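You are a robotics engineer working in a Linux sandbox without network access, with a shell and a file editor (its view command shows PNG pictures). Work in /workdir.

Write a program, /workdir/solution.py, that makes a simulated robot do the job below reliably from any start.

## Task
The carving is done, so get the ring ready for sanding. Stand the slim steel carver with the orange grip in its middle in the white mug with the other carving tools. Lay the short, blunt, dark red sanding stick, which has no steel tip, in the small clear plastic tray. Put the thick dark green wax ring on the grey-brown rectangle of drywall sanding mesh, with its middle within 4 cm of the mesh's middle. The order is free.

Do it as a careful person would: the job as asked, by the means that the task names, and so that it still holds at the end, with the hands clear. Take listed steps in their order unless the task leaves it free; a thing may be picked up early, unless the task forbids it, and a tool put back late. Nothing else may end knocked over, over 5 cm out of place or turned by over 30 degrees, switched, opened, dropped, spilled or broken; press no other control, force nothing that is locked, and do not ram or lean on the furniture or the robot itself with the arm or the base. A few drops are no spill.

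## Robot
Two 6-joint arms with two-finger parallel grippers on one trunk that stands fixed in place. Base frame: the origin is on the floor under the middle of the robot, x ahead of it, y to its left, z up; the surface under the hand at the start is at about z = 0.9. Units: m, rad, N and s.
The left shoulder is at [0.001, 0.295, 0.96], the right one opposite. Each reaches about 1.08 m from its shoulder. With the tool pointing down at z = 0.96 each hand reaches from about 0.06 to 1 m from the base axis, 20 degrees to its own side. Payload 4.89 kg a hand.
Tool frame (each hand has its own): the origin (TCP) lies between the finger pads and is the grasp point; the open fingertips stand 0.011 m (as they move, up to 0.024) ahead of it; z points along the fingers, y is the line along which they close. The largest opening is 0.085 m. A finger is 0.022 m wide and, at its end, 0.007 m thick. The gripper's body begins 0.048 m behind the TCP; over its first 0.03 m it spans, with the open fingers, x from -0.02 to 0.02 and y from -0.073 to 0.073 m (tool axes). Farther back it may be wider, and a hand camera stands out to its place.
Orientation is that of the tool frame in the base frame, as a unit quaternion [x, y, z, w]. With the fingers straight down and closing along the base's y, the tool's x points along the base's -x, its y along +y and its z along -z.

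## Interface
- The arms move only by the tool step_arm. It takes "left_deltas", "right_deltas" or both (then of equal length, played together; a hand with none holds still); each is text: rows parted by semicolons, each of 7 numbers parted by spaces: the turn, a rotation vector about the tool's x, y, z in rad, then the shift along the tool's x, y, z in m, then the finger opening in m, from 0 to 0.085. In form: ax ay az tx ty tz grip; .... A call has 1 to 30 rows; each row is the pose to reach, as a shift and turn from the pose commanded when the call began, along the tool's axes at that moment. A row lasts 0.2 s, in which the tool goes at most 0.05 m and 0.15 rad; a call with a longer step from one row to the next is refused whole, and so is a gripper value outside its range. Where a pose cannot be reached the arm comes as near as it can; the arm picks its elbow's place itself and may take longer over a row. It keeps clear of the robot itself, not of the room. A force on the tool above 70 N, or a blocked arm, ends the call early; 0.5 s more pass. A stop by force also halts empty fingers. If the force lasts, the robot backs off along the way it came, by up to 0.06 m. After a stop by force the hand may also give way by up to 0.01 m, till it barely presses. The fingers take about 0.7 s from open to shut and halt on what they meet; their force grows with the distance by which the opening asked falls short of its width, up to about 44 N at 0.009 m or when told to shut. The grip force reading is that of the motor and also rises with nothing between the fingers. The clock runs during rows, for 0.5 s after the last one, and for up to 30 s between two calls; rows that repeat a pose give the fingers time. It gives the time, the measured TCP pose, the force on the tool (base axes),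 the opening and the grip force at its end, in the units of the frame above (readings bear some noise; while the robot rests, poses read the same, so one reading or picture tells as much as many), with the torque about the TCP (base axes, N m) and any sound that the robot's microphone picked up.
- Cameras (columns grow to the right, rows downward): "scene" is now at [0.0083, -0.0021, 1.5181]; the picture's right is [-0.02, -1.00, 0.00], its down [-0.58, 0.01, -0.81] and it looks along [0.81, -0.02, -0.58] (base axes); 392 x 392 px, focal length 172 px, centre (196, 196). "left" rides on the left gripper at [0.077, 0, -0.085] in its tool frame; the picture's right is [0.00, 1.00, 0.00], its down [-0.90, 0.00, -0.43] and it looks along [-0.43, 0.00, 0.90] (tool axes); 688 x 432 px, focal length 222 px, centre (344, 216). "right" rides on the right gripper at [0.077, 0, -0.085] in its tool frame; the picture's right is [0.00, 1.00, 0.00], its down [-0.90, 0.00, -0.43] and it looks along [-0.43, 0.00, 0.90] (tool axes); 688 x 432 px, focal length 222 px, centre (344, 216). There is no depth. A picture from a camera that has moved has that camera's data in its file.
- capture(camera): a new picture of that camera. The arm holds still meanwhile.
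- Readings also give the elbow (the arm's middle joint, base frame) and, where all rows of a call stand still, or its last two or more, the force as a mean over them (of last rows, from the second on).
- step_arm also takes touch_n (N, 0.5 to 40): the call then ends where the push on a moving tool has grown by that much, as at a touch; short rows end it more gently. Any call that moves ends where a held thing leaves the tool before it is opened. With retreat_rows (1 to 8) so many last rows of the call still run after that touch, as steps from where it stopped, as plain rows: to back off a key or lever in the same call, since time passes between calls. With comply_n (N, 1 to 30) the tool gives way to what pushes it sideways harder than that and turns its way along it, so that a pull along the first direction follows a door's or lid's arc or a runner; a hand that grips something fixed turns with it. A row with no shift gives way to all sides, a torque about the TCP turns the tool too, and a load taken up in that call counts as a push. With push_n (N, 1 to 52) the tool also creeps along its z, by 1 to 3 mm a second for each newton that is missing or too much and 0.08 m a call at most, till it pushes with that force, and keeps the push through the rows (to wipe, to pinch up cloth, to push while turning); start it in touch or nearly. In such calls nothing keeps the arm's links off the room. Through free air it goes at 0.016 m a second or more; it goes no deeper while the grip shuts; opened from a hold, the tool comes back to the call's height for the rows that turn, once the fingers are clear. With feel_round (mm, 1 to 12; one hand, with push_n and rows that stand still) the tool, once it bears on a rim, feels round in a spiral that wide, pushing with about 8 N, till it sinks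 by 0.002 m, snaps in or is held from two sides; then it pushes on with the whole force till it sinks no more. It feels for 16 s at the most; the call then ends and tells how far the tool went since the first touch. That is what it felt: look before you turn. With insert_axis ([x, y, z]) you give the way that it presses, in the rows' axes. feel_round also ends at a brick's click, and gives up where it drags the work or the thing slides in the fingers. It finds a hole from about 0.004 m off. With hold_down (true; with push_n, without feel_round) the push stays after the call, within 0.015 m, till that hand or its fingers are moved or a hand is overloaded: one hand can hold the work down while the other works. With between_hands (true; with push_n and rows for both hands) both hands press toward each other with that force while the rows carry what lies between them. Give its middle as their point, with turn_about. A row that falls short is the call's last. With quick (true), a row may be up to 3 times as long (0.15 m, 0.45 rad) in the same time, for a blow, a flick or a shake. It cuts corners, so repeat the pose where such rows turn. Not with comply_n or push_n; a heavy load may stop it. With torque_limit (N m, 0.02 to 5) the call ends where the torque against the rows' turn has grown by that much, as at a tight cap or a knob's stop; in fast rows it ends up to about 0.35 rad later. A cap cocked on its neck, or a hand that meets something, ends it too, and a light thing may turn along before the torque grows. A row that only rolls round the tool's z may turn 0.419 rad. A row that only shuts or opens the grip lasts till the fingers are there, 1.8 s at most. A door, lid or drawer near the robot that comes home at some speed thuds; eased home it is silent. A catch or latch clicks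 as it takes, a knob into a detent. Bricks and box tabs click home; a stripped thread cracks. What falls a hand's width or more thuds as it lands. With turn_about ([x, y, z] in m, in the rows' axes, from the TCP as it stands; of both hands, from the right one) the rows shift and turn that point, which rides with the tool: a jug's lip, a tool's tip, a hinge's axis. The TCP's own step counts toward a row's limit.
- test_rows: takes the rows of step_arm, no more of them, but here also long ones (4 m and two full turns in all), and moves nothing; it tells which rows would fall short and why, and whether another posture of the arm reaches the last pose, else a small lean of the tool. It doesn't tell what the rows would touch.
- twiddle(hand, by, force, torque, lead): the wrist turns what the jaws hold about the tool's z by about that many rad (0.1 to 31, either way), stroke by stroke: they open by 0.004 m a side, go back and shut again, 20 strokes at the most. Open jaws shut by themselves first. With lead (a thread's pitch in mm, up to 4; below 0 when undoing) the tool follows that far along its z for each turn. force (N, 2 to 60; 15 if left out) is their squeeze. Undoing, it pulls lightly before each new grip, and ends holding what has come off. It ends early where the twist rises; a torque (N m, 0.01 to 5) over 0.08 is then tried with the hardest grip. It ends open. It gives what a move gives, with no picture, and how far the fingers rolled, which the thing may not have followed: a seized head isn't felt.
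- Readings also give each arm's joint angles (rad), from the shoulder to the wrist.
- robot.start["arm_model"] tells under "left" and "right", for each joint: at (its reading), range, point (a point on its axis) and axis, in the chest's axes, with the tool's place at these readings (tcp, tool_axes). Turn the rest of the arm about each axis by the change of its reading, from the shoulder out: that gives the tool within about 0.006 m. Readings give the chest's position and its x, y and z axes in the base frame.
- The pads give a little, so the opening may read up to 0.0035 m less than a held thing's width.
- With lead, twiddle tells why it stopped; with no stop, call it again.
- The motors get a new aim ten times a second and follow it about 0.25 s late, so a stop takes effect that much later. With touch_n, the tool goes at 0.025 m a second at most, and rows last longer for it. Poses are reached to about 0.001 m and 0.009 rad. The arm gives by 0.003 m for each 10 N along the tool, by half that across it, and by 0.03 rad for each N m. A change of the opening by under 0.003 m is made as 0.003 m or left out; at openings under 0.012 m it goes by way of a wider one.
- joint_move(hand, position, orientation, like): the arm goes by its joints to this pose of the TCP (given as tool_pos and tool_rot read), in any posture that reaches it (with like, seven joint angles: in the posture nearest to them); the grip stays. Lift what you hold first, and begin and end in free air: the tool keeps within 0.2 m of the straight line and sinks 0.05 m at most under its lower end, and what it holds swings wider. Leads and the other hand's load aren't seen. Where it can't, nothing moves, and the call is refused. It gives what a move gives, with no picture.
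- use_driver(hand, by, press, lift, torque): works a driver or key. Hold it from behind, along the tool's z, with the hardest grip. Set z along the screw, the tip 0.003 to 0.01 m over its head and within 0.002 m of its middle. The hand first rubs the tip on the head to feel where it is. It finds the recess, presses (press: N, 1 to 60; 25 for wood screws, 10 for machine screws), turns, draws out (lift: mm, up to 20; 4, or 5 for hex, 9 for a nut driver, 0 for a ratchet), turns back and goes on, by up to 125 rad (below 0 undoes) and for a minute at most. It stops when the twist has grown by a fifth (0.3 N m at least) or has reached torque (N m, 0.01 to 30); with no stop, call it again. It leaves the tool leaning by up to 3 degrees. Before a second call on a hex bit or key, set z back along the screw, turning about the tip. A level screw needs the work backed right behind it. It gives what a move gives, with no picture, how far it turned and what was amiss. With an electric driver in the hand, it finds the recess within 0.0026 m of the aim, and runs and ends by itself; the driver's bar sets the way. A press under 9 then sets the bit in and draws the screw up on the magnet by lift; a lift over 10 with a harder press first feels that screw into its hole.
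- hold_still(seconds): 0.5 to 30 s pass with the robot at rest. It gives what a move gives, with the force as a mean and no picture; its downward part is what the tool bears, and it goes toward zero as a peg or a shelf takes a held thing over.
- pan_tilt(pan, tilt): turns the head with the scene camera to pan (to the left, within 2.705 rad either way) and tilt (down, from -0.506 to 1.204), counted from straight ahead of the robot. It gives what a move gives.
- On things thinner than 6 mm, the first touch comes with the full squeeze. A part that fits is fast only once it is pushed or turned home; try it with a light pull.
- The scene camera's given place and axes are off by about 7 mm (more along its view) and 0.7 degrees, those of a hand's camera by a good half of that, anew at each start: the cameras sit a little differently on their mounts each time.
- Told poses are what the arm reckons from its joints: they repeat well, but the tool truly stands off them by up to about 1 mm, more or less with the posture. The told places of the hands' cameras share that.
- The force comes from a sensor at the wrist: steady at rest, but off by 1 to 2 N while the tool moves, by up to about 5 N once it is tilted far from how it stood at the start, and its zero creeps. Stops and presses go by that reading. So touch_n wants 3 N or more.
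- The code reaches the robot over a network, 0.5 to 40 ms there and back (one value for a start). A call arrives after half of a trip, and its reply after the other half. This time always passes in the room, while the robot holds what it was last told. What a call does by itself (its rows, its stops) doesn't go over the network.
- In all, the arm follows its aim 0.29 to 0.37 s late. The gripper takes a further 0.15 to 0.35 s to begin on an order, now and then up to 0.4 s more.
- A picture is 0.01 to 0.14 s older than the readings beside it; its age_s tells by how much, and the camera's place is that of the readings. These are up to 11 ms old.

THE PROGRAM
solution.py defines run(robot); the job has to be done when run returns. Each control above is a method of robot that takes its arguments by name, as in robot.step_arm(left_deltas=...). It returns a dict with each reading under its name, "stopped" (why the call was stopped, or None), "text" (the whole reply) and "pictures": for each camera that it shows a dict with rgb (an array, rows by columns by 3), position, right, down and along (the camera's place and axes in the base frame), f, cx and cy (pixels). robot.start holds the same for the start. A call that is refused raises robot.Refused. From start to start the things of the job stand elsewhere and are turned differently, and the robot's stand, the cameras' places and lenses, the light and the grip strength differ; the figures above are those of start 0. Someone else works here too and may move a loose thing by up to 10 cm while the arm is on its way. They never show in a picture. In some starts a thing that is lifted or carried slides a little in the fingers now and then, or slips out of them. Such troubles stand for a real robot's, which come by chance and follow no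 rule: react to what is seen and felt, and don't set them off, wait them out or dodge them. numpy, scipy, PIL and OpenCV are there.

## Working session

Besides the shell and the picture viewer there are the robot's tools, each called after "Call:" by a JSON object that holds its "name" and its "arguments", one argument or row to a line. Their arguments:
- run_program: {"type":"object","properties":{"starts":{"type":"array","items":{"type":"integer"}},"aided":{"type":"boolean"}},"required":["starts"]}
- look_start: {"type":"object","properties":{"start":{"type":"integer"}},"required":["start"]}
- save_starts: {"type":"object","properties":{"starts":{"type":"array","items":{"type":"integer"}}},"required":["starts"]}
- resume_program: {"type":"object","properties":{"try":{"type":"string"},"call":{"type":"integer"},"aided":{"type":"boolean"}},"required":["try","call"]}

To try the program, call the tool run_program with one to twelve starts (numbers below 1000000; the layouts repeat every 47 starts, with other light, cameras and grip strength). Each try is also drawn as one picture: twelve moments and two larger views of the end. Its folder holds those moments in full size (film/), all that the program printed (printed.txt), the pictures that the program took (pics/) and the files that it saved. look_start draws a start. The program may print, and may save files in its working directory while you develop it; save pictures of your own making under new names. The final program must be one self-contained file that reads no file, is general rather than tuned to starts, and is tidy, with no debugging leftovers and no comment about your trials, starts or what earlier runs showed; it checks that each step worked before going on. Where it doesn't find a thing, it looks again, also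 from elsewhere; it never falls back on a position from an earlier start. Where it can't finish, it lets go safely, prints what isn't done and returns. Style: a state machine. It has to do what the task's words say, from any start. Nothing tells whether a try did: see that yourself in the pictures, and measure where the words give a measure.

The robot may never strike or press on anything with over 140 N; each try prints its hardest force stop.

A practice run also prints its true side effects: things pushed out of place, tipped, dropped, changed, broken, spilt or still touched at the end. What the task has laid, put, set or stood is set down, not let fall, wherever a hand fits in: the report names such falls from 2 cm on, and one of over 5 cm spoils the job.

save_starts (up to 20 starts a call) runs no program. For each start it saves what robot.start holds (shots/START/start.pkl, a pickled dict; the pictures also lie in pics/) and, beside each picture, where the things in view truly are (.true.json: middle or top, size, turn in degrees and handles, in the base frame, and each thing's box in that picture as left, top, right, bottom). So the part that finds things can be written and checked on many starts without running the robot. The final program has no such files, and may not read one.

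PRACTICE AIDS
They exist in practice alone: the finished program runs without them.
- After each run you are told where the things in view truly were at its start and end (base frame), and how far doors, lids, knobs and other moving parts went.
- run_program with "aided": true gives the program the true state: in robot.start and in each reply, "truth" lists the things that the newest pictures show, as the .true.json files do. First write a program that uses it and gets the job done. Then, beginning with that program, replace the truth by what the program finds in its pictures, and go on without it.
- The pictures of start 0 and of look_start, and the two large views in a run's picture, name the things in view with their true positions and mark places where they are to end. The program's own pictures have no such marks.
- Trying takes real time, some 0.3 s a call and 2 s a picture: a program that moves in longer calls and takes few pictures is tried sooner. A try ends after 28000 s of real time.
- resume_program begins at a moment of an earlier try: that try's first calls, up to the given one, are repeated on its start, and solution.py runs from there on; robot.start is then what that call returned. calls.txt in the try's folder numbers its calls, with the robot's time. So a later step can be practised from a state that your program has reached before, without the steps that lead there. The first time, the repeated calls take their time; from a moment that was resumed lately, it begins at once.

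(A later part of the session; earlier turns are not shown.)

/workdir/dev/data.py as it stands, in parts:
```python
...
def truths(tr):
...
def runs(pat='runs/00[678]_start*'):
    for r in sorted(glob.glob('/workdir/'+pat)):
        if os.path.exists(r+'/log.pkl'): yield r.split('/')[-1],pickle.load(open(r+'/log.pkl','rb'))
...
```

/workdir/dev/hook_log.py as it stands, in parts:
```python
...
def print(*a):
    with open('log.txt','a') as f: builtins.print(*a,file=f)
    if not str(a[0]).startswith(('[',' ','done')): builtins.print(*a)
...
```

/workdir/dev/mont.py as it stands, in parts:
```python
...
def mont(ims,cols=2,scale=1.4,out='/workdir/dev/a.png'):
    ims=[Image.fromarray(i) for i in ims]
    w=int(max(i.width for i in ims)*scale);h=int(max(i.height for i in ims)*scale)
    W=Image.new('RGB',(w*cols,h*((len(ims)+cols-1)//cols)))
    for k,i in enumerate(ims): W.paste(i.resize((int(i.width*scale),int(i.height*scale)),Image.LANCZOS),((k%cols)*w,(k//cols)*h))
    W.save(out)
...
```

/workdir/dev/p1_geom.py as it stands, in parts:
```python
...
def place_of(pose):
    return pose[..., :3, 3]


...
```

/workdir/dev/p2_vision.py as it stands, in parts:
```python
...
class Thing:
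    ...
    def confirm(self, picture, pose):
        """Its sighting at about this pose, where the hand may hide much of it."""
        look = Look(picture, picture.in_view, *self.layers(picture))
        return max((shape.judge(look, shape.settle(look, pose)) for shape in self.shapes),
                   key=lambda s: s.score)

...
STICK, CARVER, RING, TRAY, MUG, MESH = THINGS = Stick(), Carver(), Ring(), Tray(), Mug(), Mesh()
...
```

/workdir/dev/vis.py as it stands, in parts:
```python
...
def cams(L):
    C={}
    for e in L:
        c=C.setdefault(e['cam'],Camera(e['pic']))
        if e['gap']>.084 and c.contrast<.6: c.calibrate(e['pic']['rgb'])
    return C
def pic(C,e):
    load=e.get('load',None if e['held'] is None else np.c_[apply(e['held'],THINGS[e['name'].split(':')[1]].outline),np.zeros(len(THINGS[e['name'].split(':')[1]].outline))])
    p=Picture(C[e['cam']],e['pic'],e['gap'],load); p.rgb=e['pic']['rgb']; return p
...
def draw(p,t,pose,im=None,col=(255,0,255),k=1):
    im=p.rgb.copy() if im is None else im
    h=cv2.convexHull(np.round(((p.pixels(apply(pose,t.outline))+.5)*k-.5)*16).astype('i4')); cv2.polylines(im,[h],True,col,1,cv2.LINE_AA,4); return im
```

```bash
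cd /workdir; cat dev/p2_vision.py
```

```text
# ------------------------------------------------------------------------------------ pictures

LENS = shift(0.077, 0, -0.085) @ turn("y", -0.4445) @ turn("z", np.pi / 2)     # in the tool frame


def blur(layer, sigma):
    return cv2.GaussianBlur(layer, (0, 0), sigma)


def ramp(value, zero, one):
    return np.clip((value - zero) / (one - zero), 0, 1)


def lookup(layer, pixels):
    """A picture layer's values at these pixels; zero outside the picture."""
    return ndimage.map_coordinates(layer, [pixels[..., 1], pixels[..., 0]], np.float32, order=1)


def astride(pixels, onward, reach):
    """The pixels just inside and just outside an outline that runs anticlockwise."""
    inward = reach * unit(onward - pixels + 1e-9)[..., ::-1] * [1, -1]
    return pixels + inward, pixels - inward


def climb(score, pose, steps, halvings=4):
    """Raise a pose's score by ever smaller shifts along, and turns about, its own axes."""
    steps = np.array(steps, float)
    for _ in range(40):
        x, y, z, a, b, c = grid(*[[0, -step, step] if step else [0] for step in steps])
        poses = pose @ shift(x, y, z) @ turn("x", a) @ turn("y", b) @ turn("z", c)
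        best = score(poses).argmax()
        pose = poses[best]
        if best == 0:
            steps, halvings = steps / 2, halvings - 1
        if halvings < 0:
            break
    return pose


class Camera:
    """A hand camera. How it sits on its mount is measured from where it sees the open fingers."""

    PAD = np.array([[-0.011, 0, -0.03], [-0.011, 0, -0.005], [-0.007, 0, 0], [0.007, 0, 0],
                    [0.01, 0.001, -0.0012], [0.01, 0.006, -0.0012],
                    [0.011, 0.0075, -0.004], [0.011, 0.0075, -0.008]])    # edges, two points each

    def __init__(self, data):
        self.focal, self.centre = data["f"], np.array([data["cx"], data["cy"]]) - 0.5
        self.mount = np.eye(4)
        self.contrast = 0.0     # of the faintest finger edge at the last calibration
        self.backdrop = 0.0     # the most colour seen at each pixel; the fingers have none

    def pixels(self, points):
        """Where points given in the camera's own frame are seen."""
        return self.focal * points[..., :2] / np.maximum(points[..., 2:], 1e-3) + self.centre

    def calibrate(self, rgb):
        """Add a picture taken with the fingers wide open, and fit their edges anew."""
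        colour = blur(rgb[..., 1].astype(np.float32) - rgb[..., 2], 0.8)
        self.backdrop = np.maximum(self.backdrop, colour)
        pad = self.PAD + [0, WIDE_OPEN / 2, fingertip_z(WIDE_OPEN) - 0.0003]
        ends = np.vstack([pad[::-1], pad * [1, -1, 1]])
        edges = np.linspace(ends[0::2], ends[1::2], 7)

        def contrasts(tools, reach):
            inside, outside = astride(*(self.pixels(apply(tools, points.reshape(-1, 3)))
                                        for points in (edges[:-1], edges[1:])), reach)
            return np.tanh((lookup(self.backdrop, outside) - lookup(self.backdrop, inside)) / 30)

        tools = shift(*grid(*[np.arange(-0.016, 0.017, 0.002)] * 3)) @ np.linalg.inv(LENS)
        tool = climb(lambda t: contrasts(t, 1).sum(-1), tools[contrasts(tools, 3).sum(-1).argmax()],
                     [0.001, 0.001, 0.001, 0, 0, 0.005])
        self.mount = np.linalg.inv(tool @ LENS)
        self.contrast = contrasts(tool, 2).reshape(6, -1).mean(0).min()


class Picture:
    """A picture as layers that tell how much redder, bluer and lighter than the bench it is."""

    def __init__(self, camera, data, gap, load=None):
        self.camera, self.gap, self.load = camera, gap, load
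        self.told = shift(*data["position"])
        self.told[:3, :3] = np.column_stack([data["right"], data["down"], data["along"]])
        self.tool = self.told @ np.linalg.inv(LENS)
        red, green, blue = cv2.split(np.log(blur(data["rgb"].astype(np.float32), 0.7) + 4))
        red, blue = red - green, blue - green
        bench = (red + blue < -0.3) & (blue < red) & (red < 0.03) & (green > 4.3)
        self.red, self.blue, self.light = (
            layer - (np.median(layer[bench]) if bench.mean() > 0.01 else usual)
            for layer, usual in ((red, -0.1), (blue, -0.35), (green, 5.0)))

    @cached_property
    def pose(self):
        return self.told @ self.camera.mount

    def pixels(self, points):
        return self.camera.pixels((points - place_of(self.pose)) @ self.pose[:3, :3])

    def read(self, layer, points):
        return lookup(layer, self.pixels(points))

    def cover(self, bodies, margin):
        """A layer that is one where any of the convex bodies is seen, and a margin round them."""
        mask = np.zeros(self.light.shape, np.float32)
        for points in bodies:
            hull = cv2.convexHull(np.clip(self.pixels(points), -3e4, 3e4).round().astype(np.int32))
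            cv2.fillConvexPoly(mask, hull, 1)
        return cv2.dilate(mask, np.ones((2 * margin + 1,) * 2))

    @cached_property
    def past_hand(self):
        """A layer that is one where the hand is not in the way."""
        y, tip = self.gap / 2, fingertip_z(self.gap)
        pad = box(0.022, 0.0075, tip - 0.038, tip - 0.001) + [0, y + 0.00375, 0]
        back = box(0.014, 0.006, tip - 0.04, tip - 0.006) + [0, y + 0.011, 0]
        joint = box(0.028, 0.027, tip - 0.055, tip - 0.04) + [0, y + 0.016, 0]
        palm = box(0.046, 0.136, -0.1, -0.066 - 0.27 * self.gap)
        side = [pad, np.vstack([back, joint[joint[:, 1] < y + 0.01] + [0, 0.015, 0]]),
                np.vstack([joint, np.maximum(palm, [-1, 0.006, -1])])]
        bodies = [*side, *(body * [1, -1, 1] for body in side), box(0.04, 0.075, -0.1, -0.056)]
        return 1 - self.cover([apply(self.tool, body) for body in bodies], 2)

    @cached_property
    def in_view(self):
        """A layer that is one where neither the hand nor its load is in the way."""
        if self.load is None:
            return self.past_hand
        corners = self.load[:, None, :3] + self.load[:, None, 3:] * box(2, 2, -1, 1)
        return self.past_hand * (1 - self.cover([apply(self.tool, corners.reshape(-1, 3))], 3))

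    def coloured(self, red, blue, slack, light=(-9, 9)):
        """A layer that is one within these ranges and fades to zero outside them."""
        ranges = (self.red, *red, slack), (self.blue, *blue, slack), (self.light, *light, 0.25)
        return np.prod([ramp(layer, low - fade, low) * ramp(layer, high + fade, high)
                        for layer, low, high, fade in ranges], 0)

    @cached_property
    def bench(self):
        """A layer that is one on the bare bench top."""
        return self.coloured((-0.22, 0.06), (-0.12, 0.1), 0.03, (-0.8, 9))

    @cached_property
    def ground(self):
        """A layer that is one on the bench top, also where mesh or clear plastic lies on it."""
        return self.coloured((-0.22, 0.16), (-0.12, 0.19), 0.03, (-0.9, 9))


# -------------------------------------------------------------------------------------- things
# A thing's frame has its origin on the support under its middle, and x along its length.

class Shape:
    """An upright block or, without a width, a cylinder, whose outline is fitted to pictures."""

    def __init__(self, length, width=None, bottom=0.0, top=0.0, wall=0.0):
        self.round = width is None
        self.length, self.width, self.bottom, self.top = length, width or length, bottom, top
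        if self.round:
            self.corners = np.vstack([circle(length / 2, bottom), circle(length / 2, top)])
            self.rim, self.normals = circle(length / 2, 0, 32), circle(1, 0, 32)
            self.face = self.core = circle((length - wall) / 2, top, 16)
        else:
            self.corners = box(length, width, bottom, top)
            sides = turn("z", np.arange(4) * np.pi / 2)
            square = apply(sides, np.linspace([1, -0.65, 0], [1, 0.65, 0], 8)).reshape(-1, 3)
            self.rim = square * [length / 2, width / 2, 0]
            self.normals = np.repeat(sides[:, :3, 0], 8, 0)
            self.face = np.stack(grid(np.linspace(-0.38, 0.38, 7) * length,
                                      np.linspace(-0.27, 0.27, 3) * width, (bottom + top) / 2), -1)
            self.core = self.face.mean(0, keepdims=True)

    def probes(self, picture, poses, reach):
        """Pixels just inside and just outside the outline."""
        points = apply(poses, self.rim)
        normals, up = self.normals @ np.swapaxes(poses[..., :3, :3], -1, -2), poses[..., None, :3, 2]
        facing = ((place_of(picture.pose) - points) * normals).sum(-1, keepdims=True) > 0
        points = points + np.where(facing, self.bottom, self.top) * up
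        return astride(picture.pixels(points),
                       picture.pixels(points + 1e-3 * np.cross(up, normals)), reach)

    def contrasts(self, look, poses, reach):
        """The step in tone at each point of the outline, and whether that point is in view."""
        inside, outside = self.probes(look.picture, poses, reach)
        return (np.tanh(lookup(look.tone, inside) - lookup(look.tone, outside)),
                lookup(look.in_view, inside) * lookup(look.in_view, outside))

    def fit(self, look, poses, reach):
        steps, seen = self.contrasts(look, poses, reach)
        return ((steps - 0.1) * seen).mean(-1)

    def guesses(self, look, near, within):
        """The few poses on a grid round a place that fit best."""
        x, y = grid(*[np.arange(-within, within, min(self.width / 4, self.length / 14))] * 2)
        spots = np.column_stack([x, y, np.zeros_like(x)])[np.hypot(x, y) < within] + near
        colour = partial(look.picture.read, look.colour * look.in_view)
        spots = spots[colour(spots[:, None] + self.core).mean(-1) > 0.3]
        yaws = [0] if self.round else np.radians(np.arange(0, 180, 7.5))
        poses = (shift(*spots.T)[:, None] @ turn("z", yaws)).reshape(-1, 4, 4)
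        poses = poses[colour(apply(poses, self.face[::2])).mean(-1) > 0.3]
        fits = np.concatenate([self.fit(look, part, 3) * colour(apply(part, self.face)).mean(-1)
                               for part in np.array_split(poses, len(poses) // 4000 + 1)])
        for _ in range(6):
            if len(poses):
                best = poses[fits.argmax()]
                yield best
                others = apart(poses, best) > self.length / 3
                poses, fits = poses[others], fits[others]

    def settle(self, look, pose):
        """The pose nearby that fits best."""
        for reach, step in ((self.length * 30 + 1, self.length / 25), (1.2, 0.001)):
            steps = [step, step, 0, 0, 0, 0 if self.round else 2 * step / self.length]
            pose = climb(partial(self.fit, look, reach=reach), pose, steps, halvings=2)
        return pose

    def judge(self, look, pose):
        """A sighting, scored by all sides of the outline, the colour within and the ground round."""
        steps, seen = self.contrasts(look, pose, 3)
        steps = np.maximum(steps, self.contrasts(look, pose, 1.3)[0])
        found, seen = (ramp(steps, 0.1, 0.45) * seen).reshape(4, -1), seen.reshape(4, -1)
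        outline = (found.sum() / (seen.sum() + 1e-6)
                   * np.sqrt(((found.sum(1) + 1.5) / (seen.sum(1) + 1.5)).min()))
        colour = look.share(look.colour, look.picture.pixels(apply(pose, self.face)))
        ground = look.share(look.ground, self.probes(look.picture, pose, 5)[1])
        return Sighting(outline * ramp(colour, 0.1, 0.7) * ramp(ground, 0.1, 0.6), seen.mean(), pose)


class Sighting(NamedTuple):
    score: float        # from 0 to 1
    seen: float         # the share of the outline that is in view
    pose: np.ndarray

    @property
    def weight(self):
        return self.score * ramp(self.seen, 0.3, 0.85)


class Look(NamedTuple):
    """The layers of a picture by which one thing is known."""

    picture: Picture
    in_view: np.ndarray
    colour: np.ndarray      # one where the colour is the thing's
    tone: np.ndarray        # steps up by about one from outside its outline to inside
    ground: np.ndarray      # one on what it may lie on

    def share(self, layer, pixels):
        """A layer's mean over those of the pixels that are in view."""
        seen = lookup(self.in_view, pixels)
        return (lookup(layer, pixels) * seen).sum() / (seen.sum() + 1e-6)


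class Thing:
    name = None
    shapes = ()         # one for each way in which it may lie

    def layers(self, picture):
        """The colour, tone and ground of its Look."""
        raise NotImplementedError

    def likeness(self, look, pose):
        """From 0 to 1, by whatever else tells it from things of its size and colour."""
        return 1.0

    @property
    def outline(self):
        return self.shapes[0].corners

    def edge_points(self):
        """Points along its sides, for keeping clear of it."""
        top = self.outline[self.outline[:, 2] == self.outline[:, 2].max()]
        top = top[np.argsort(np.arctan2(top[:, 1], top[:, 0]))]
        edge = np.linspace(top, np.roll(top, 1, 0), 96 // len(top)).reshape(-1, 3)
        return np.vstack([edge * [1, 1, share] for share in (0.4, 0.7, 1)])

    def change(self, old, new):
        """The least move that takes the thing from one pose to another."""
        spin = (yaw_of(new) - yaw_of(old) + np.pi / 2) % np.pi - np.pi / 2
        return shift(*place_of(new)) @ turn("z", spin) @ shift(*-place_of(old))

    def find(self, picture, near, within):
        """Its sightings round a place, the weightiest first."""
        look = Look(picture, picture.in_view, *self.layers(picture))
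        sightings = [shape.judge(look, shape.settle(look, guess))
                     for shape in self.shapes for guess in shape.guesses(look, near, within)]
        return sorted((s._replace(score=s.score * self.likeness(look, s.pose)) for s in sightings),
                      key=lambda s: -s.weight)

    def confirm(self, picture, pose):
        """Its sighting at about this pose, where the hand may hide much of it."""
        look = Look(picture, picture.in_view, *self.layers(picture))
        return max((shape.judge(look, shape.settle(look, pose)) for shape in self.shapes),
                   key=lambda s: s.score)

    def between_fingers(self, held):
        """Its pose in the tool frame once the closing fingers have centred and squared it."""
        middle = self.outline.mean(0)
        up = unit(held[:3, 2] * [1, 0, 1])
        pose = shift(*apply(held, middle[None])[0] * [1, 0, 1])
        pose[:3, :3] = np.column_stack([np.cross([0, 1, 0], up), [0, 1, 0], up])
        return pose @ shift(*-middle)

    def in_hand(self, picture, held):
        """Its pose in the tool frame, after the least slide from held that fits the picture."""
        look = Look(picture, picture.past_hand, *self.layers(picture))
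        shape = min(self.shapes, key=lambda shape: abs(shape.width - picture.gap))
        pads = shift(z=fingertip_z(picture.gap) - 0.005)
        pivot = shift(*place_of(np.linalg.inv(held) @ pads))

        def score(slides, reach):
            poses = picture.tool @ held @ pivot @ slides @ np.linalg.inv(pivot)
            size = np.linalg.norm([slides[:, 0, 3], 2 * slides[:, 2, 3], 0.04 * slides[:, 0, 2]], axis=0)
            return shape.fit(look, poses, reach) - 5 * size

        x, z, pitch = grid(np.arange(-0.024, 0.025, 0.002), np.arange(-0.008, 0.005, 0.002),
                           0 if shape.round else np.arange(-0.7, 0.71, 0.07))
        slides = shift(x, 0, z) @ turn("y", pitch)
        slide = climb(partial(score, reach=1.5), slides[score(slides, 4).argmax()],
                      [0.001, 0.0005, 0.001, 0, 0 if shape.round else 0.03, 0], halvings=2)
        return held @ pivot @ slide @ np.linalg.inv(pivot)


class Stick(Thing):
    name = "sanding stick"
    shapes = Shape(0.073, 0.0117, top=0.016), Shape(0.073, 0.0157, top=0.012)

    def layers(self, picture):
        return (picture.coloured((0.45, 0.73), (0.14, 0.33), 0.08, (-9, -0.65)),
                picture.red / 0.5, picture.ground)


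class Carver(Thing):
    """Known by its grip."""

    name = "carver"
    shapes = (Shape(0.06, 0.0078, bottom=0.002, top=0.005),)
    outline = box(0.151, 0.007, 0, 0.007)

    def layers(self, picture):
        return (picture.coloured((0.42, 0.75), (-0.08, 0.07), 0.06), picture.red / 0.45,
                picture.ground)

    def area_in_mug(self, picture, mug):
        """How much of the mug's mouth, in square metres, shows the grip's colour."""
        x, y = grid(*[np.arange(-0.04, 0.04, 0.001)] * 2)
        mouth = np.column_stack([x, y, np.full_like(x, Mug.HEIGHT)])[np.hypot(x, y) < Mug.BORE]
        orange = picture.coloured((0.47, 0.95), (-0.3, 0.07), 0.03, (-2.2, 9))
        orange = cv2.morphologyEx(orange, cv2.MORPH_OPEN, np.ones((2, 2)))
        return 1e-6 * picture.read(orange, apply(mug, mouth)).sum()


class Tray(Thing):
    """Known by the bench looking a little greyer through it."""

    name = "tray"
    shapes = (Shape(0.0897, 0.0595, top=0.02),)
    FLOOR = 0.003

    def layers(self, picture):
        grey, spread = blur(picture.blue, 0.7), partial(cv2.blur, ksize=(151, 151))
        grey -= spread(grey * picture.bench) / (spread(picture.bench) + 1e-3)
        colour = picture.coloured((-0.04, 0.7), (-0.03, 0.38), 0.03, (-1.4, 9))
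        return colour * ramp(grey, -0.005, 0.025), np.clip(grey, -0.06, 0.1) / 0.06, picture.bench

    def likeness(self, look, pose):
        clear = look.picture.coloured((-0.05, 0.07), (-0.03, 0.17), 0.02, (-0.7, 9))
        face = look.picture.pixels(apply(pose, self.shapes[0].face))
        return ramp(look.share(clear, face), 0.05, 0.35)


class Mug(Thing):
    name = "mug"
    RADIUS, BORE, HEIGHT, FLOOR = 0.04, 0.036, 0.096, 0.005
    shapes = (Shape(0.082, top=HEIGHT, wall=0.006),)

    def layers(self, picture):
        return (picture.coloured((0.04, 0.16), (0.2, 0.4), 0.04, (-0.25, 9)),
                np.minimum(picture.blue, 0.3) / 0.17, picture.bench)

    def tools(self, picture, pose):
        """Points, in the mug's frame, on the tools that lean wherever the rim is not white."""
        rim = circle((self.RADIUS + self.BORE) / 2, self.HEIGHT, 120)
        white = self.layers(picture)[0] * picture.in_view
        light = picture.read(picture.light, apply(pose, rim))
        taken = ((picture.read(white, apply(pose, rim)) < 0.3)
                 | (light < ndimage.median_filter(light, 25, mode="wrap") - 0.25))
        tops = rim[taken] * [0.8, 0.8, 1]
        feet = rim[taken] * [-0.8, -0.8, 0] + [0, 0, self.FLOOR]
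        shafts = np.linspace(feet, tops + 0.49 * (tops - feet), 50)
        grips = shafts[12:38, :, None] + circle(0.003, 0, 6)
        return np.vstack([shafts.reshape(-1, 3), grips.reshape(-1, 3)])


class Mesh(Thing):
    name = "mesh"
    shapes = (Shape(0.229, 0.092),)

    def layers(self, picture):
        return (picture.coloured((0.05, 0.16), (0.03, 0.23), 0.03, (-0.9, 9)),
                np.clip(blur(picture.red, 0.8), -0.05, 0.2) / 0.1, picture.bench)


class Ring(Thing):
    name = "ring"
    shapes = (Shape(0.0258, top=0.012, wall=0.004),)

    def layers(self, picture):
        """Seen from straight above, its top may glint white within a thin dark line."""
        green = picture.coloured((-1.5, -0.2), (-0.3, 0.3), 0.12, (-9, -0.9))
        glint = (picture.coloured((-0.3, 0.12), (0.1, 0.38), 0.05)
                 * ramp(cv2.erode(picture.light, np.ones((7, 7))), -0.1, -0.3))
        return (np.maximum(cv2.dilate(green, np.ones((3, 3))), 0.55 * glint),
                -np.exp(picture.light / 2) / 0.25,
                picture.coloured((-0.25, 0.17), (-0.12, 0.4), 0.05, (-0.9, 9)))

    def likeness(self, look, pose):
        """The ground shows through its hole."""
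        hole = look.picture.pixels(apply(pose, circle(0.003, 0.006, 8)))
        return ramp(look.share(look.ground, hole), 0, 0.5)

    def in_hand(self, picture, held):
        """No slide that leaves it in the fingers matters for where it is put."""
        return held

    def triangulate(self, pictures, poses):
        """Its pose, height included, from where two pictures put it at an assumed height."""
        middle = self.outline.mean(0)
        eyes = np.array([place_of(picture.pose) for picture in pictures])
        rays = unit(place_of(np.array(poses)) + middle - eyes)
        across = np.eye(3) - rays[:, :, None] * rays[:, None]
        hold = 0.01 * np.eye(3)
        point = np.linalg.solve(across.sum(0) + hold, np.einsum("nij,nj->i", across, eyes)
                                + hold @ (place_of(poses[0]) + middle))
        return shift(*(point - middle))

    def neighbours(self, pictures, pose):
        """Points on the brown or red things that all the pictures show next to it."""
        points = apply(pose, np.stack(grid(*[np.arange(-0.07, 0.07, 0.001)] * 2, 0.004), -1))
        brown = [picture.read(ramp(picture.red, 0.1, 0.4) + 1 - picture.in_view, points) > 0.5
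                 for picture in pictures]
        points = points[np.all(brown, 0)]
        return np.vstack([points, points + [0, 0, 0.003]])


STICK, CARVER, RING, TRAY, MUG, MESH = THINGS = Stick(), Carver(), Ring(), Tray(), Mug(), Mesh()


class Clutter:
    """The space over the bench through which no picture has yet shown the bench top."""

    LEVELS = np.array([0.003, 0.008, 0.014, 0.021, 0.029, 0.038, 0.048, 0.06, 0.075, 0.09, 0.11])
    OVERHANG = 5        # from this level up, whatever is there has to rest on something

    def __init__(self):
        axes = np.arange(0.1, 1.4, 0.004), np.arange(-0.9, 0.8, 0.004), BENCH_Z + self.LEVELS
        self.cells = np.stack(np.meshgrid(*axes, indexing="ij"), -1)
        self.solid = np.ones(self.cells.shape[:3], bool)
        self.points = np.zeros((0, 3))

    def carve(self, picture, known):
        """Take out what this picture shows to be free, or to be one of the known things."""
        free = cv2.morphologyEx(picture.bench, cv2.MORPH_CLOSE, np.ones((3, 3)))
        for thing, pose in known.items():
            if thing is MUG:
                away = np.linalg.norm(self.cells[:, :, 0] - place_of(pose), axis=-1)
                self.solid[away < 0.085] = False
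            elif apply(np.linalg.inv(picture.pose) @ pose, thing.outline)[:, 2].min() > 0.03:
                cover = picture.cover([apply(pose, thing.outline)], 3)
                free += cover * (picture.light > -0.9) if thing in (TRAY, MESH) else cover
        free = cv2.erode(np.minimum(free, 1) * picture.in_view, np.ones((3, 3)))
        self.solid[self.solid] = picture.read(free, self.cells[self.solid]) < 0.5
        high = self.solid[..., self.OVERHANG - 1:]
        high &= np.logical_and.accumulate(high, axis=-1)
        solid = self.solid & self._behind_bench_edge()[..., None]
        half_width = ndimage.maximum_filter(ndimage.distance_transform_edt(solid.any(-1), 0.004), 5)
        solid &= self.LEVELS < 0.025 + 2 * half_width[..., None]    # narrow things are not tall
        self.points = self.cells[solid & ~ndimage.binary_erosion(solid)]

    def _behind_bench_edge(self):
        """The columns that have bench top between them and both arms' bases."""
        bench = ndimage.binary_opening(~self.solid[..., 0], iterations=3)
        behind = np.ones_like(bench)
        for mirror in MIRROR.values():
            x, y = np.moveaxis(self.cells[:, :, 0, :2] - mirror[:2, :3] @ ARM_BASE, -1, 0)
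            bearing, distance = (100 * (np.arctan2(y, x) + np.pi)).astype(int), np.hypot(x, y)
            edge = np.full(630, np.inf)
            np.minimum.at(edge, bearing[bench], distance[bench])
            behind &= distance > ndimage.maximum_filter(edge, 3)[bearing]
        return ~ndimage.binary_dilation(~behind & ~bench, iterations=12, mask=~bench)
```

```bash
cd /workdir/dev; cat audit.py t9.py why.py data.py vis.py ed.py mont.py; ls; ls ../runs; nproc
```

```text
from vis import *
from itertools import groupby
for r,L in runs('runs/'+sys.argv[1]):
    K={};first={};ev=[];E={};raw={}
    for k,e in enumerate(L):
        now=truths(e['truth']); st,th=e['name'].split(':')
        for t in e['truth'] or []:
            if t['name']!='sanding stick' or t['centre'][2]>.85: raw[t['name']]=t
        for n,T in now.items():
            if n in K and apart(T,K[n])>.0025 and n not in('x:wax carver','x:sanding stick','x:parts tray','x:tool mug','x:wax chip','x:bur block','x:ring casting','x:brass ring') and not(n==th and (e['held'] is not None or st=='check')): ev.append(f"{n}@{k} moved {1000*apart(T,K[n]):.0f}")
            K[n]=T
        if e['held'] is not None and th in now:
            h=np.linalg.inv(e['pose']@e['held'])@now[th]; d=apply(h,THINGS[th].outline.mean(0)[None])[0]-THINGS[th].outline.mean(0)
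            if np.linalg.norm(d)>.003: ev.append(f'held {th}@{k} off {np.round(d*1000)}')
        if st in('approach','carry'):
            n=th if st=='approach' else {'sanding stick':'tray','carver':'mug','ring':'mesh'}[th]
            if n in now: E[n[:4]]=round(1000*float(np.linalg.norm(place_of(e['at'][n])-place_of(now[n]))),1)
    seq=' '.join(f"{n[:2]}{len(list(g))}" for n,g in groupby(e['name'] for e in L))
    txt=open(f'/workdir/runs/{r}/log.txt').read().split('\n')
    ev+=[l.strip() for l in txt if l and not l.startswith(('[','   feel','done'))]
    res=''
    if K:
        s=apply(np.linalg.inv(K['tray'])@K['sanding stick'],STICK.outline)
        res=f"stick {np.round(1000*np.abs(s[:,:2]).max(0))} top{raw['sanding stick']['foot_top_z'][1]} carver {raw['spoon carver']['foot_top_z']} r{1000*apart(K['carver'],K['mug']):.0f} ring {1000*apart(K['ring'],K['mesh']):.0f} err{list(E.values())}"
    print(r,res,'' if seq=='su4 pr2 ap1 ta1 ca1 ch1 pr2 ap1 ta1 ca1 ch1 su2 pr3 ap1 ta1 ca1 ch1' else '\n    '+seq,*['\n    '+x for x in ev])
from vis import *
for r,L in runs('runs/'+sys.argv[1]):
    C=cams(L); K={}
    for e in L[::-1]: K.update(truths(e['truth']))
    o=[]
    for n,t in THINGS.items():
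        ks=[k for k,e in enumerate(L) if e['name'].startswith('survey') and e['cam']==('left' if t is RING else 'right')][:3]
        w=[];f=0
        for k in ks:
            p=pic(C,L[k]); S=t.find(p,[*place_of(p.tool)[:2],.9],.42)
            w.append(max([s.weight for s in S if apart(s.pose,K[n])<.025],default=0)); f=max([f]+[s.weight for s in S if apart(s.pose,K[n])>.06])
        o.append(f"{n[:4]} {'/'.join(f'{10*x:.0f}' for x in w)} f{10*f:.0f}")
    print(r,' | '.join(o),'contrast',round(float(L[2]['contrast']),2),[round(float(e['contrast']),2) for e in L if e['cam']=='left'][1])
"""why.py thing run:k ... : layers round the true pose"""
from vis import *
t=[v for k,v in THINGS.items() if sys.argv[1] in k][0]; ims=[]
for a in sys.argv[2:]:
    r,k=a.split(':'); n,s=r.split('_'); r,L=next(runs(f'runs/{int(n):03d}_start{s}')); e=L[int(k)]; p=pic(cams(L),e)
    K={}
    for x in L[::-1]+L[:int(k)+1]: K.update(truths(x['truth']))
    T=K[t.name]
    look=Look(p,p.in_view,*t.layers(p)); sh=t.shapes[0]; q=sh.settle(look,T); st,seen=sh.contrasts(look,q,3)
    face=p.pixels(apply(q,sh.face))
    print(a,err(t,q,T),'judge',np.array(sh.judge(look,q)[:2]),'like',round(float(t.likeness(look,q)),2),'steps',st.reshape(4,-1).mean(1),'col',round(float(look.share(look.colour,face)),2),'gr',round(float(look.share(look.ground,sh.probes(p,q,5)[1])),2),'rbl',np.array([np.median(lookup(l,face)) for l in (p.red,p.blue,p.light)]))
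    uv=p.pixels(apply(q,t.outline)); c=(uv.max(0)+uv.min(0))/2; R=int(np.ptp(uv,axis=0).max()*.8)
    g=lambda l:np.repeat(np.clip(l*255,0,255).astype('u1')[...,None],3,-1)
    ims+=[crop(i,c,R,200) for i in (p.rgb,g(look.colour),g(.5+(look.tone-np.median(lookup(look.tone,face)))*.35),g(look.ground))]
mont(ims,8,1)
import pickle,glob,sys,os,numpy as np
sys.path.insert(0,'/workdir/dev')
exec(open('/workdir/dev/p1_geom.py').read())
from mont import mont
np.set_printoptions(precision=2,suppress=True,linewidth=200)
def campose(p):
    T=shift(*p['position']); T[:3,:3]=np.stack([p['right'],p['down'],p['along']],1); return T
def truths(tr):
    K={}
    for t in tr or []:
        n=t['name']
        if n=='wax ring blank':
            if t['yaw']==-135 and t['centre'][1]<-0.3: continue
            K['ring']=shift(*t['centre'][:2],t['foot_top_z'][0])
        elif n=='sanding stick' and t['centre'][2]>.85: K['sanding stick']=shift(*t['centre'][:2],t['centre'][2]-.008)@turn('z',np.radians(t['yaw']+90))
        elif n=='spoon carver': K['carver']=shift(*t['centre'][:2],t['centre'][2]-.0035)@turn('z',np.radians(t['yaw']))
        elif n=='clear box' and 'top' in t: K['tray']=shift(*t['top'][:2],.9)@turn('z',np.radians(t['yaw']))
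        elif n=='mug': K['mug']=shift(*t['top'][:2],.9)
        elif n=='drywall sanding screen': K['mesh']=shift(*t['centre'][:2],.9)@turn('z',np.radians(47))
        elif n=='needle tool': K['needle']=shift(*t['centre'])@turn('z',np.radians(t['yaw']))
        elif 'centre' in t and 'yaw' in t: K['x:'+n]=shift(*t['centre'])@turn('z',np.radians(t['yaw']))
    return K
def runs(pat='runs/00[678]_start*'):
    for r in sorted(glob.glob('/workdir/'+pat)):
        if os.path.exists(r+'/log.pkl'): yield r.split('/')[-1],pickle.load(open(r+'/log.pkl','rb'))
def ba(r,h):
    x=pickle.load(open(f'/workdir/runs/{r}/ba.pkl','rb')).get(h,np.zeros(6))
    E=shift(*x[:3]);E[:3,:3]=Rotation.from_rotvec(x[3:]).as_matrix(); return E
def proj(C,P):
    q=apply(np.linalg.inv(C),P); return 222*q[...,:2]/np.maximum(q[...,2:],1e-3)+[343.5,215.5]
def crop(im,uv,r,size=200):
    return cv2.resize(cv2.getRectSubPix(im,(2*r,2*r),tuple(map(float,uv))),(size,size),interpolation=cv2.INTER_CUBIC)
from data import *
exec(open('/workdir/dev/p2_vision.py').read())
import time
THINGS={t.name:t for t in (STICK,CARVER,RING,TRAY,MUG,MESH)}
def cams(L):
    C={}
    for e in L:
        c=C.setdefault(e['cam'],Camera(e['pic']))
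        if e['gap']>.084 and c.contrast<.6: c.calibrate(e['pic']['rgb'])
    return C
def pic(C,e):
    load=e.get('load',None if e['held'] is None else np.c_[apply(e['held'],THINGS[e['name'].split(':')[1]].outline),np.zeros(len(THINGS[e['name'].split(':')[1]].outline))])
    p=Picture(C[e['cam']],e['pic'],e['gap'],load); p.rgb=e['pic']['rgb']; return p
def err(t,a,b):
    d=np.linalg.inv(b)@a
    return np.array([*(d[:2,3]*1000),0 if t.shapes[0].round else (np.degrees(yaw_of(d))+90)%180-90])
def draw(p,t,pose,im=None,col=(255,0,255),k=1):
    im=p.rgb.copy() if im is None else im
    h=cv2.convexHull(np.round(((p.pixels(apply(pose,t.outline))+.5)*k-.5)*16).astype('i4')); cv2.polylines(im,[h],True,col,1,cv2.LINE_AA,4); return im
def sub(f,a,b,n=1):
    f='/workdir/dev/'+f; s=open(f).read(); assert a in s,(f,a[:60]); open(f,'w').write(s.replace(a,b) if n==0 else s.replace(a,b,n))
def between(f,a,b,new):
    f='/workdir/dev/'+f; s=open(f).read(); i=s.index(a); j=s.index(b,i); open(f,'w').write(s[:i]+new+s[j:])
import sys,pickle
from PIL import Image
def mont(ims,cols=2,scale=1.4,out='/workdir/dev/a.png'):
    ims=[Image.fromarray(i) for i in ims]
    w=int(max(i.width for i in ims)*scale);h=int(max(i.height for i in ims)*scale)
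    W=Image.new('RGB',(w*cols,h*((len(ims)+cols-1)//cols)))
    for k,i in enumerate(ims): W.paste(i.resize((int(i.width*scale),int(i.height*scale)),Image.LANCZOS),((k%cols)*w,(k//cols)*h))
    W.save(out)
if __name__=='__main__':
    L=pickle.load(open(sys.argv[1]+'/log.pkl','rb'))
    mont([L[int(k)]['pic']['rgb'][::-1,::-1] for k in sys.argv[3:]],out=sys.argv[2])
a.png
audit.py
b.png
ba.py
base.py
build.sh
data.py
ed.py
ev1.py
fake.py
hook_log.py
hook_truth.py
kin.py
mont.py
moves.py
old
p1_geom.py
p2_stub.py
p2_vision.py
p3_motion.py
p4_job.py
probe1.py
probe2.py
summ.py
t1.py
t2.py
t3.py
t4.py
t5.py
t6.py
t7.py
t8.py
t9.py
v1.py
v2.py
v3.py
vis.py
why.py
004_start0
005_start0
006_start0
007_start12
007_start14
007_start23
007_start24
007_start28
007_start3
007_start34
007_start9
008_start1
008_start14
008_start19
008_start28
008_start35
008_start39
008_start43
008_start5
009_start10
009_start2
009_start4
009_start6
009_start7
009_start8
2
```

```bash
cd /workdir/dev; export OMP_NUM_THREADS=1; python3 t9.py '009*'; python3 audit.py '009*'; cat ../runs/009_start2/log.txt | tail -20
```

```text
009_start10 sand 0/10/10 f0 | carv 10/0/0 f7 | ring 0/10 f0 | tray 0/10/10 f5 | mug 4/8/0 f2 | mesh 0/10/0 f4 contrast 0.67 0.55
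009_start2 sand 0/10/10 f0 | carv 10/10/0 f2 | ring 0/10 f1 | tray 0/10/10 f5 | mug 1/5/2 f3 | mesh 3/10/0 f2 contrast 0.76 0.53
009_start4 sand 0/0/10 f0 | carv 10/5/0 f1 | ring 0/10 f5 | tray 0/10/10 f3 | mug 0/2/3 f3 | mesh 6/10/4 f2 contrast 0.64 0.66
009_start6 sand 0/10/10 f0 | carv 10/10/0 f1 | ring 0/10 f0 | tray 0/10/10 f6 | mug 3/4/1 f3 | mesh 3/10/1 f2 contrast 0.6 0.44
009_start7 sand 0/10/0 f0 | carv 10/10/0 f3 | ring 0/10 f0 | tray 0/10/10 f5 | mug 4/7/2 f3 | mesh 4/10/0 f2 contrast 0.72 0.57
009_start8 sand 0/9/10 f0 | carv 10/5/0 f1 | ring 0/10 f5 | tray 0/10/10 f3 | mug 2/2/0 f2 | mesh 7/10/4 f1 contrast 0.55 0.46
009_start10 stick [37.  6.] top0.92 carver [0.905, 1.047] r7 ring 2 err[1.0, 0.3, 1.7, 0.4, 2.5, 2.8] 
009_start2 stick [38.  7.] top0.92 carver [0.905, 1.055] r31 ring 3 err[2.3, 1.6, 1.5, 0.9, 1.2, 2.2] 
    su4 pr2 ap1 ta1 ca1 ch1 pr2 ap1 ta1 ca1 ch1 su2 pr3 ap4 ta1 ca1 ch1
009_start4 stick [37.  6.] top0.92 carver [0.905, 1.054] r29 ring 1 err[0.6, 1.3, 0.5, 0.6, 1.1, 0.5] 
    su4 pr2 ap1 ta1 ca1 ch1 pr2 ap1 ta1 ca2 ch1 su2 pr3 ap1 ta1 ca1 ch1
009_start6 stick [41. 21.] top0.92 carver [0.905, 1.055] r30 ring 1 err[0.0, 0.8, 0.5, 0.7, 1.6, 1.0] 
    su4 pr2 ap1 ta1 ca2 ch1 pr2 ap1 ta1 ca1 ch1 su2 pr3 ap1 ta1 ca1 ch1 
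    held sanding stick@8 off [ 1. -0. -6.] 
    held sanding stick@9 off [ 4. -0. -4.]
009_start7 stick [38. 24.] top0.92 carver [0.904, 1.048] r5 ring 2 err[1.6, 2.0, 1.0, 1.6, 1.6, 1.7] 
009_start8 stick [37.  7.] top0.92 carver [0.905, 1.056] r32 ring 2 err[1.2, 1.5, 2.1, 1.2, 1.2, 1.7] 
    su9 pr2 ap1 ta1 ca1 ch1 pr2 ap1 ta1 ca1 ch1 su2 pr3 ap1 ta1 ca1 ch1 
    tray@14 moved 3
   feel True short [0.0003 0.0007 0.0067] tip 0.8995 roll 0 q [ 1.82 -1.18] 
[79s cpu0.1 pic14] take:carver p=[ 0.565 -0.29   0.962] z=[-0.02 -0.64 -0.77] gap=0.0072
[89s cpu4.2 pic15] carry:carver p=[ 0.803 -0.338  1.139] z=[ 0.5  -0.52 -0.69] gap=0.0072
   feel False short [-0.0004 -0.0001 -0.    ] tip 0.9917 roll -2 q [1.59 0.71] 
[103s cpu0.0 pic15] set_down:carver p=[ 0.772 -0.31   1.044] z=[ 0.5  -0.52 -0.69] gap=0.0184
[106s cpu0.2 pic16] check:carver p=[ 0.762 -0.394  1.087] z=[ 0.02  0.04 -1.  ] gap=0.0850
[120s cpu1.5 pic18] survey:ring p=[0.901 0.36  1.089] z=[ 0.3  -0.   -0.96] gap=0.0850
[131s cpu0.7 pic21] prepare:ring p=[0.938 0.468 0.97 ] z=[ 0.27 -0.39 -0.88] gap=0.0850
[151s cpu5.5 pic25] approach:ring p=[0.962 0.371 0.977] z=[ 0.13  0.32 -0.94] gap=0.0504
   feel False short [ 0.0001 -0.0001 -0.0003] tip 0.8973 roll 0 q [ 0.51 -1.98] 
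[161s cpu0.0 pic26] take:ring p=[0.962 0.371 0.958] z=[ 0.13  0.31 -0.94] gap=0.0264
[166s cpu0.1 pic27] carry:ring p=[ 0.727 -0.163  0.968] z=[ 0.27  0.19 -0.94] gap=0.0264
   feel False short [0.     0.0002 0.0003] tip 0.9051 roll 0 q [ 0.59 -1.93] 
[173s cpu0.0 pic27] set_down:ring p=[ 0.716 -0.17   0.968] z=[ 0.28  0.19 -0.94] gap=0.0376
[176s cpu0.3 pic28] check:ring p=[ 0.684 -0.178  1.044] z=[ 0.28  0.14 -0.95] gap=0.0848
[176s cpu0.0 pic28] review:ring p=[ 0.684 -0.178  1.044] z=[ 0.28  0.14 -0.95] gap=0.0848
done: lay the sanding stick in the clear tray
done: stand the orange carver in the mug
done: put the green wax ring on the sanding mesh
[181s cpu0.0 pic28] finish:ring p=[0.42  0.399 1.12 ] z=[-0. -0. -1.] gap=0.0848
```

```bash
cd /workdir/dev; export OMP_NUM_THREADS=1; cat > t10.py <<'E'
from vis import *
r,L=next(runs('runs/009_start2')); C=cams(L)
ims=[]
for k in range(18,26):
    e=L[k]; p=pic(C,e); K=truths(e['truth'])
    s=RING.confirm(p,e['at']['ring'])
    print(k,e['name'],'at-true',(place_of(e['at']['ring'])-place_of(K['ring']))*1000,'conf',round(float(s.score),2),round(float(s.seen),2),(place_of(s.pose)-place_of(K['ring']))*1000)
    if k in(21,24): ims.append(draw(p,RING,s.pose)[::-1,::-1].copy())
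mont(ims,2,1.2)
E
python3 t10.py
```

```text
18 prepare:ring at-true [-4.08  0.    4.  ] conf 0.0 0.0 [-4.08  0.    4.  ]
19 prepare:ring at-true [-4.08  0.    4.  ] conf 1.0 1.0 [-0.98 -2.06  4.  ]
20 prepare:ring at-true [-0.9  -2.08  4.  ] conf 0.93 1.0 [-1.16  0.5   4.  ]
21 approach:ring at-true [ 0.39 -1.02 -0.  ] conf 0.38 1.0 [ 1.16  0.02 -0.  ]
22 approach:ring at-true [ 0.39 -1.02 -0.  ] conf 1.0 1.0 [ 0.14  0.79 -0.  ]
23 approach:ring at-true [ 0.41  0.58 -0.  ] conf 0.97 1.0 [ 0.15  1.08 -0.  ]
24 approach:ring at-true [ 0.5   0.8  -0.71] conf 0.93 1.0 [ 0.76  0.02 -0.71]
25 take:ring at-true [  0.01   0.02 -35.71] conf 0.0 0.0 [  0.01  -2.01 -35.71]
```

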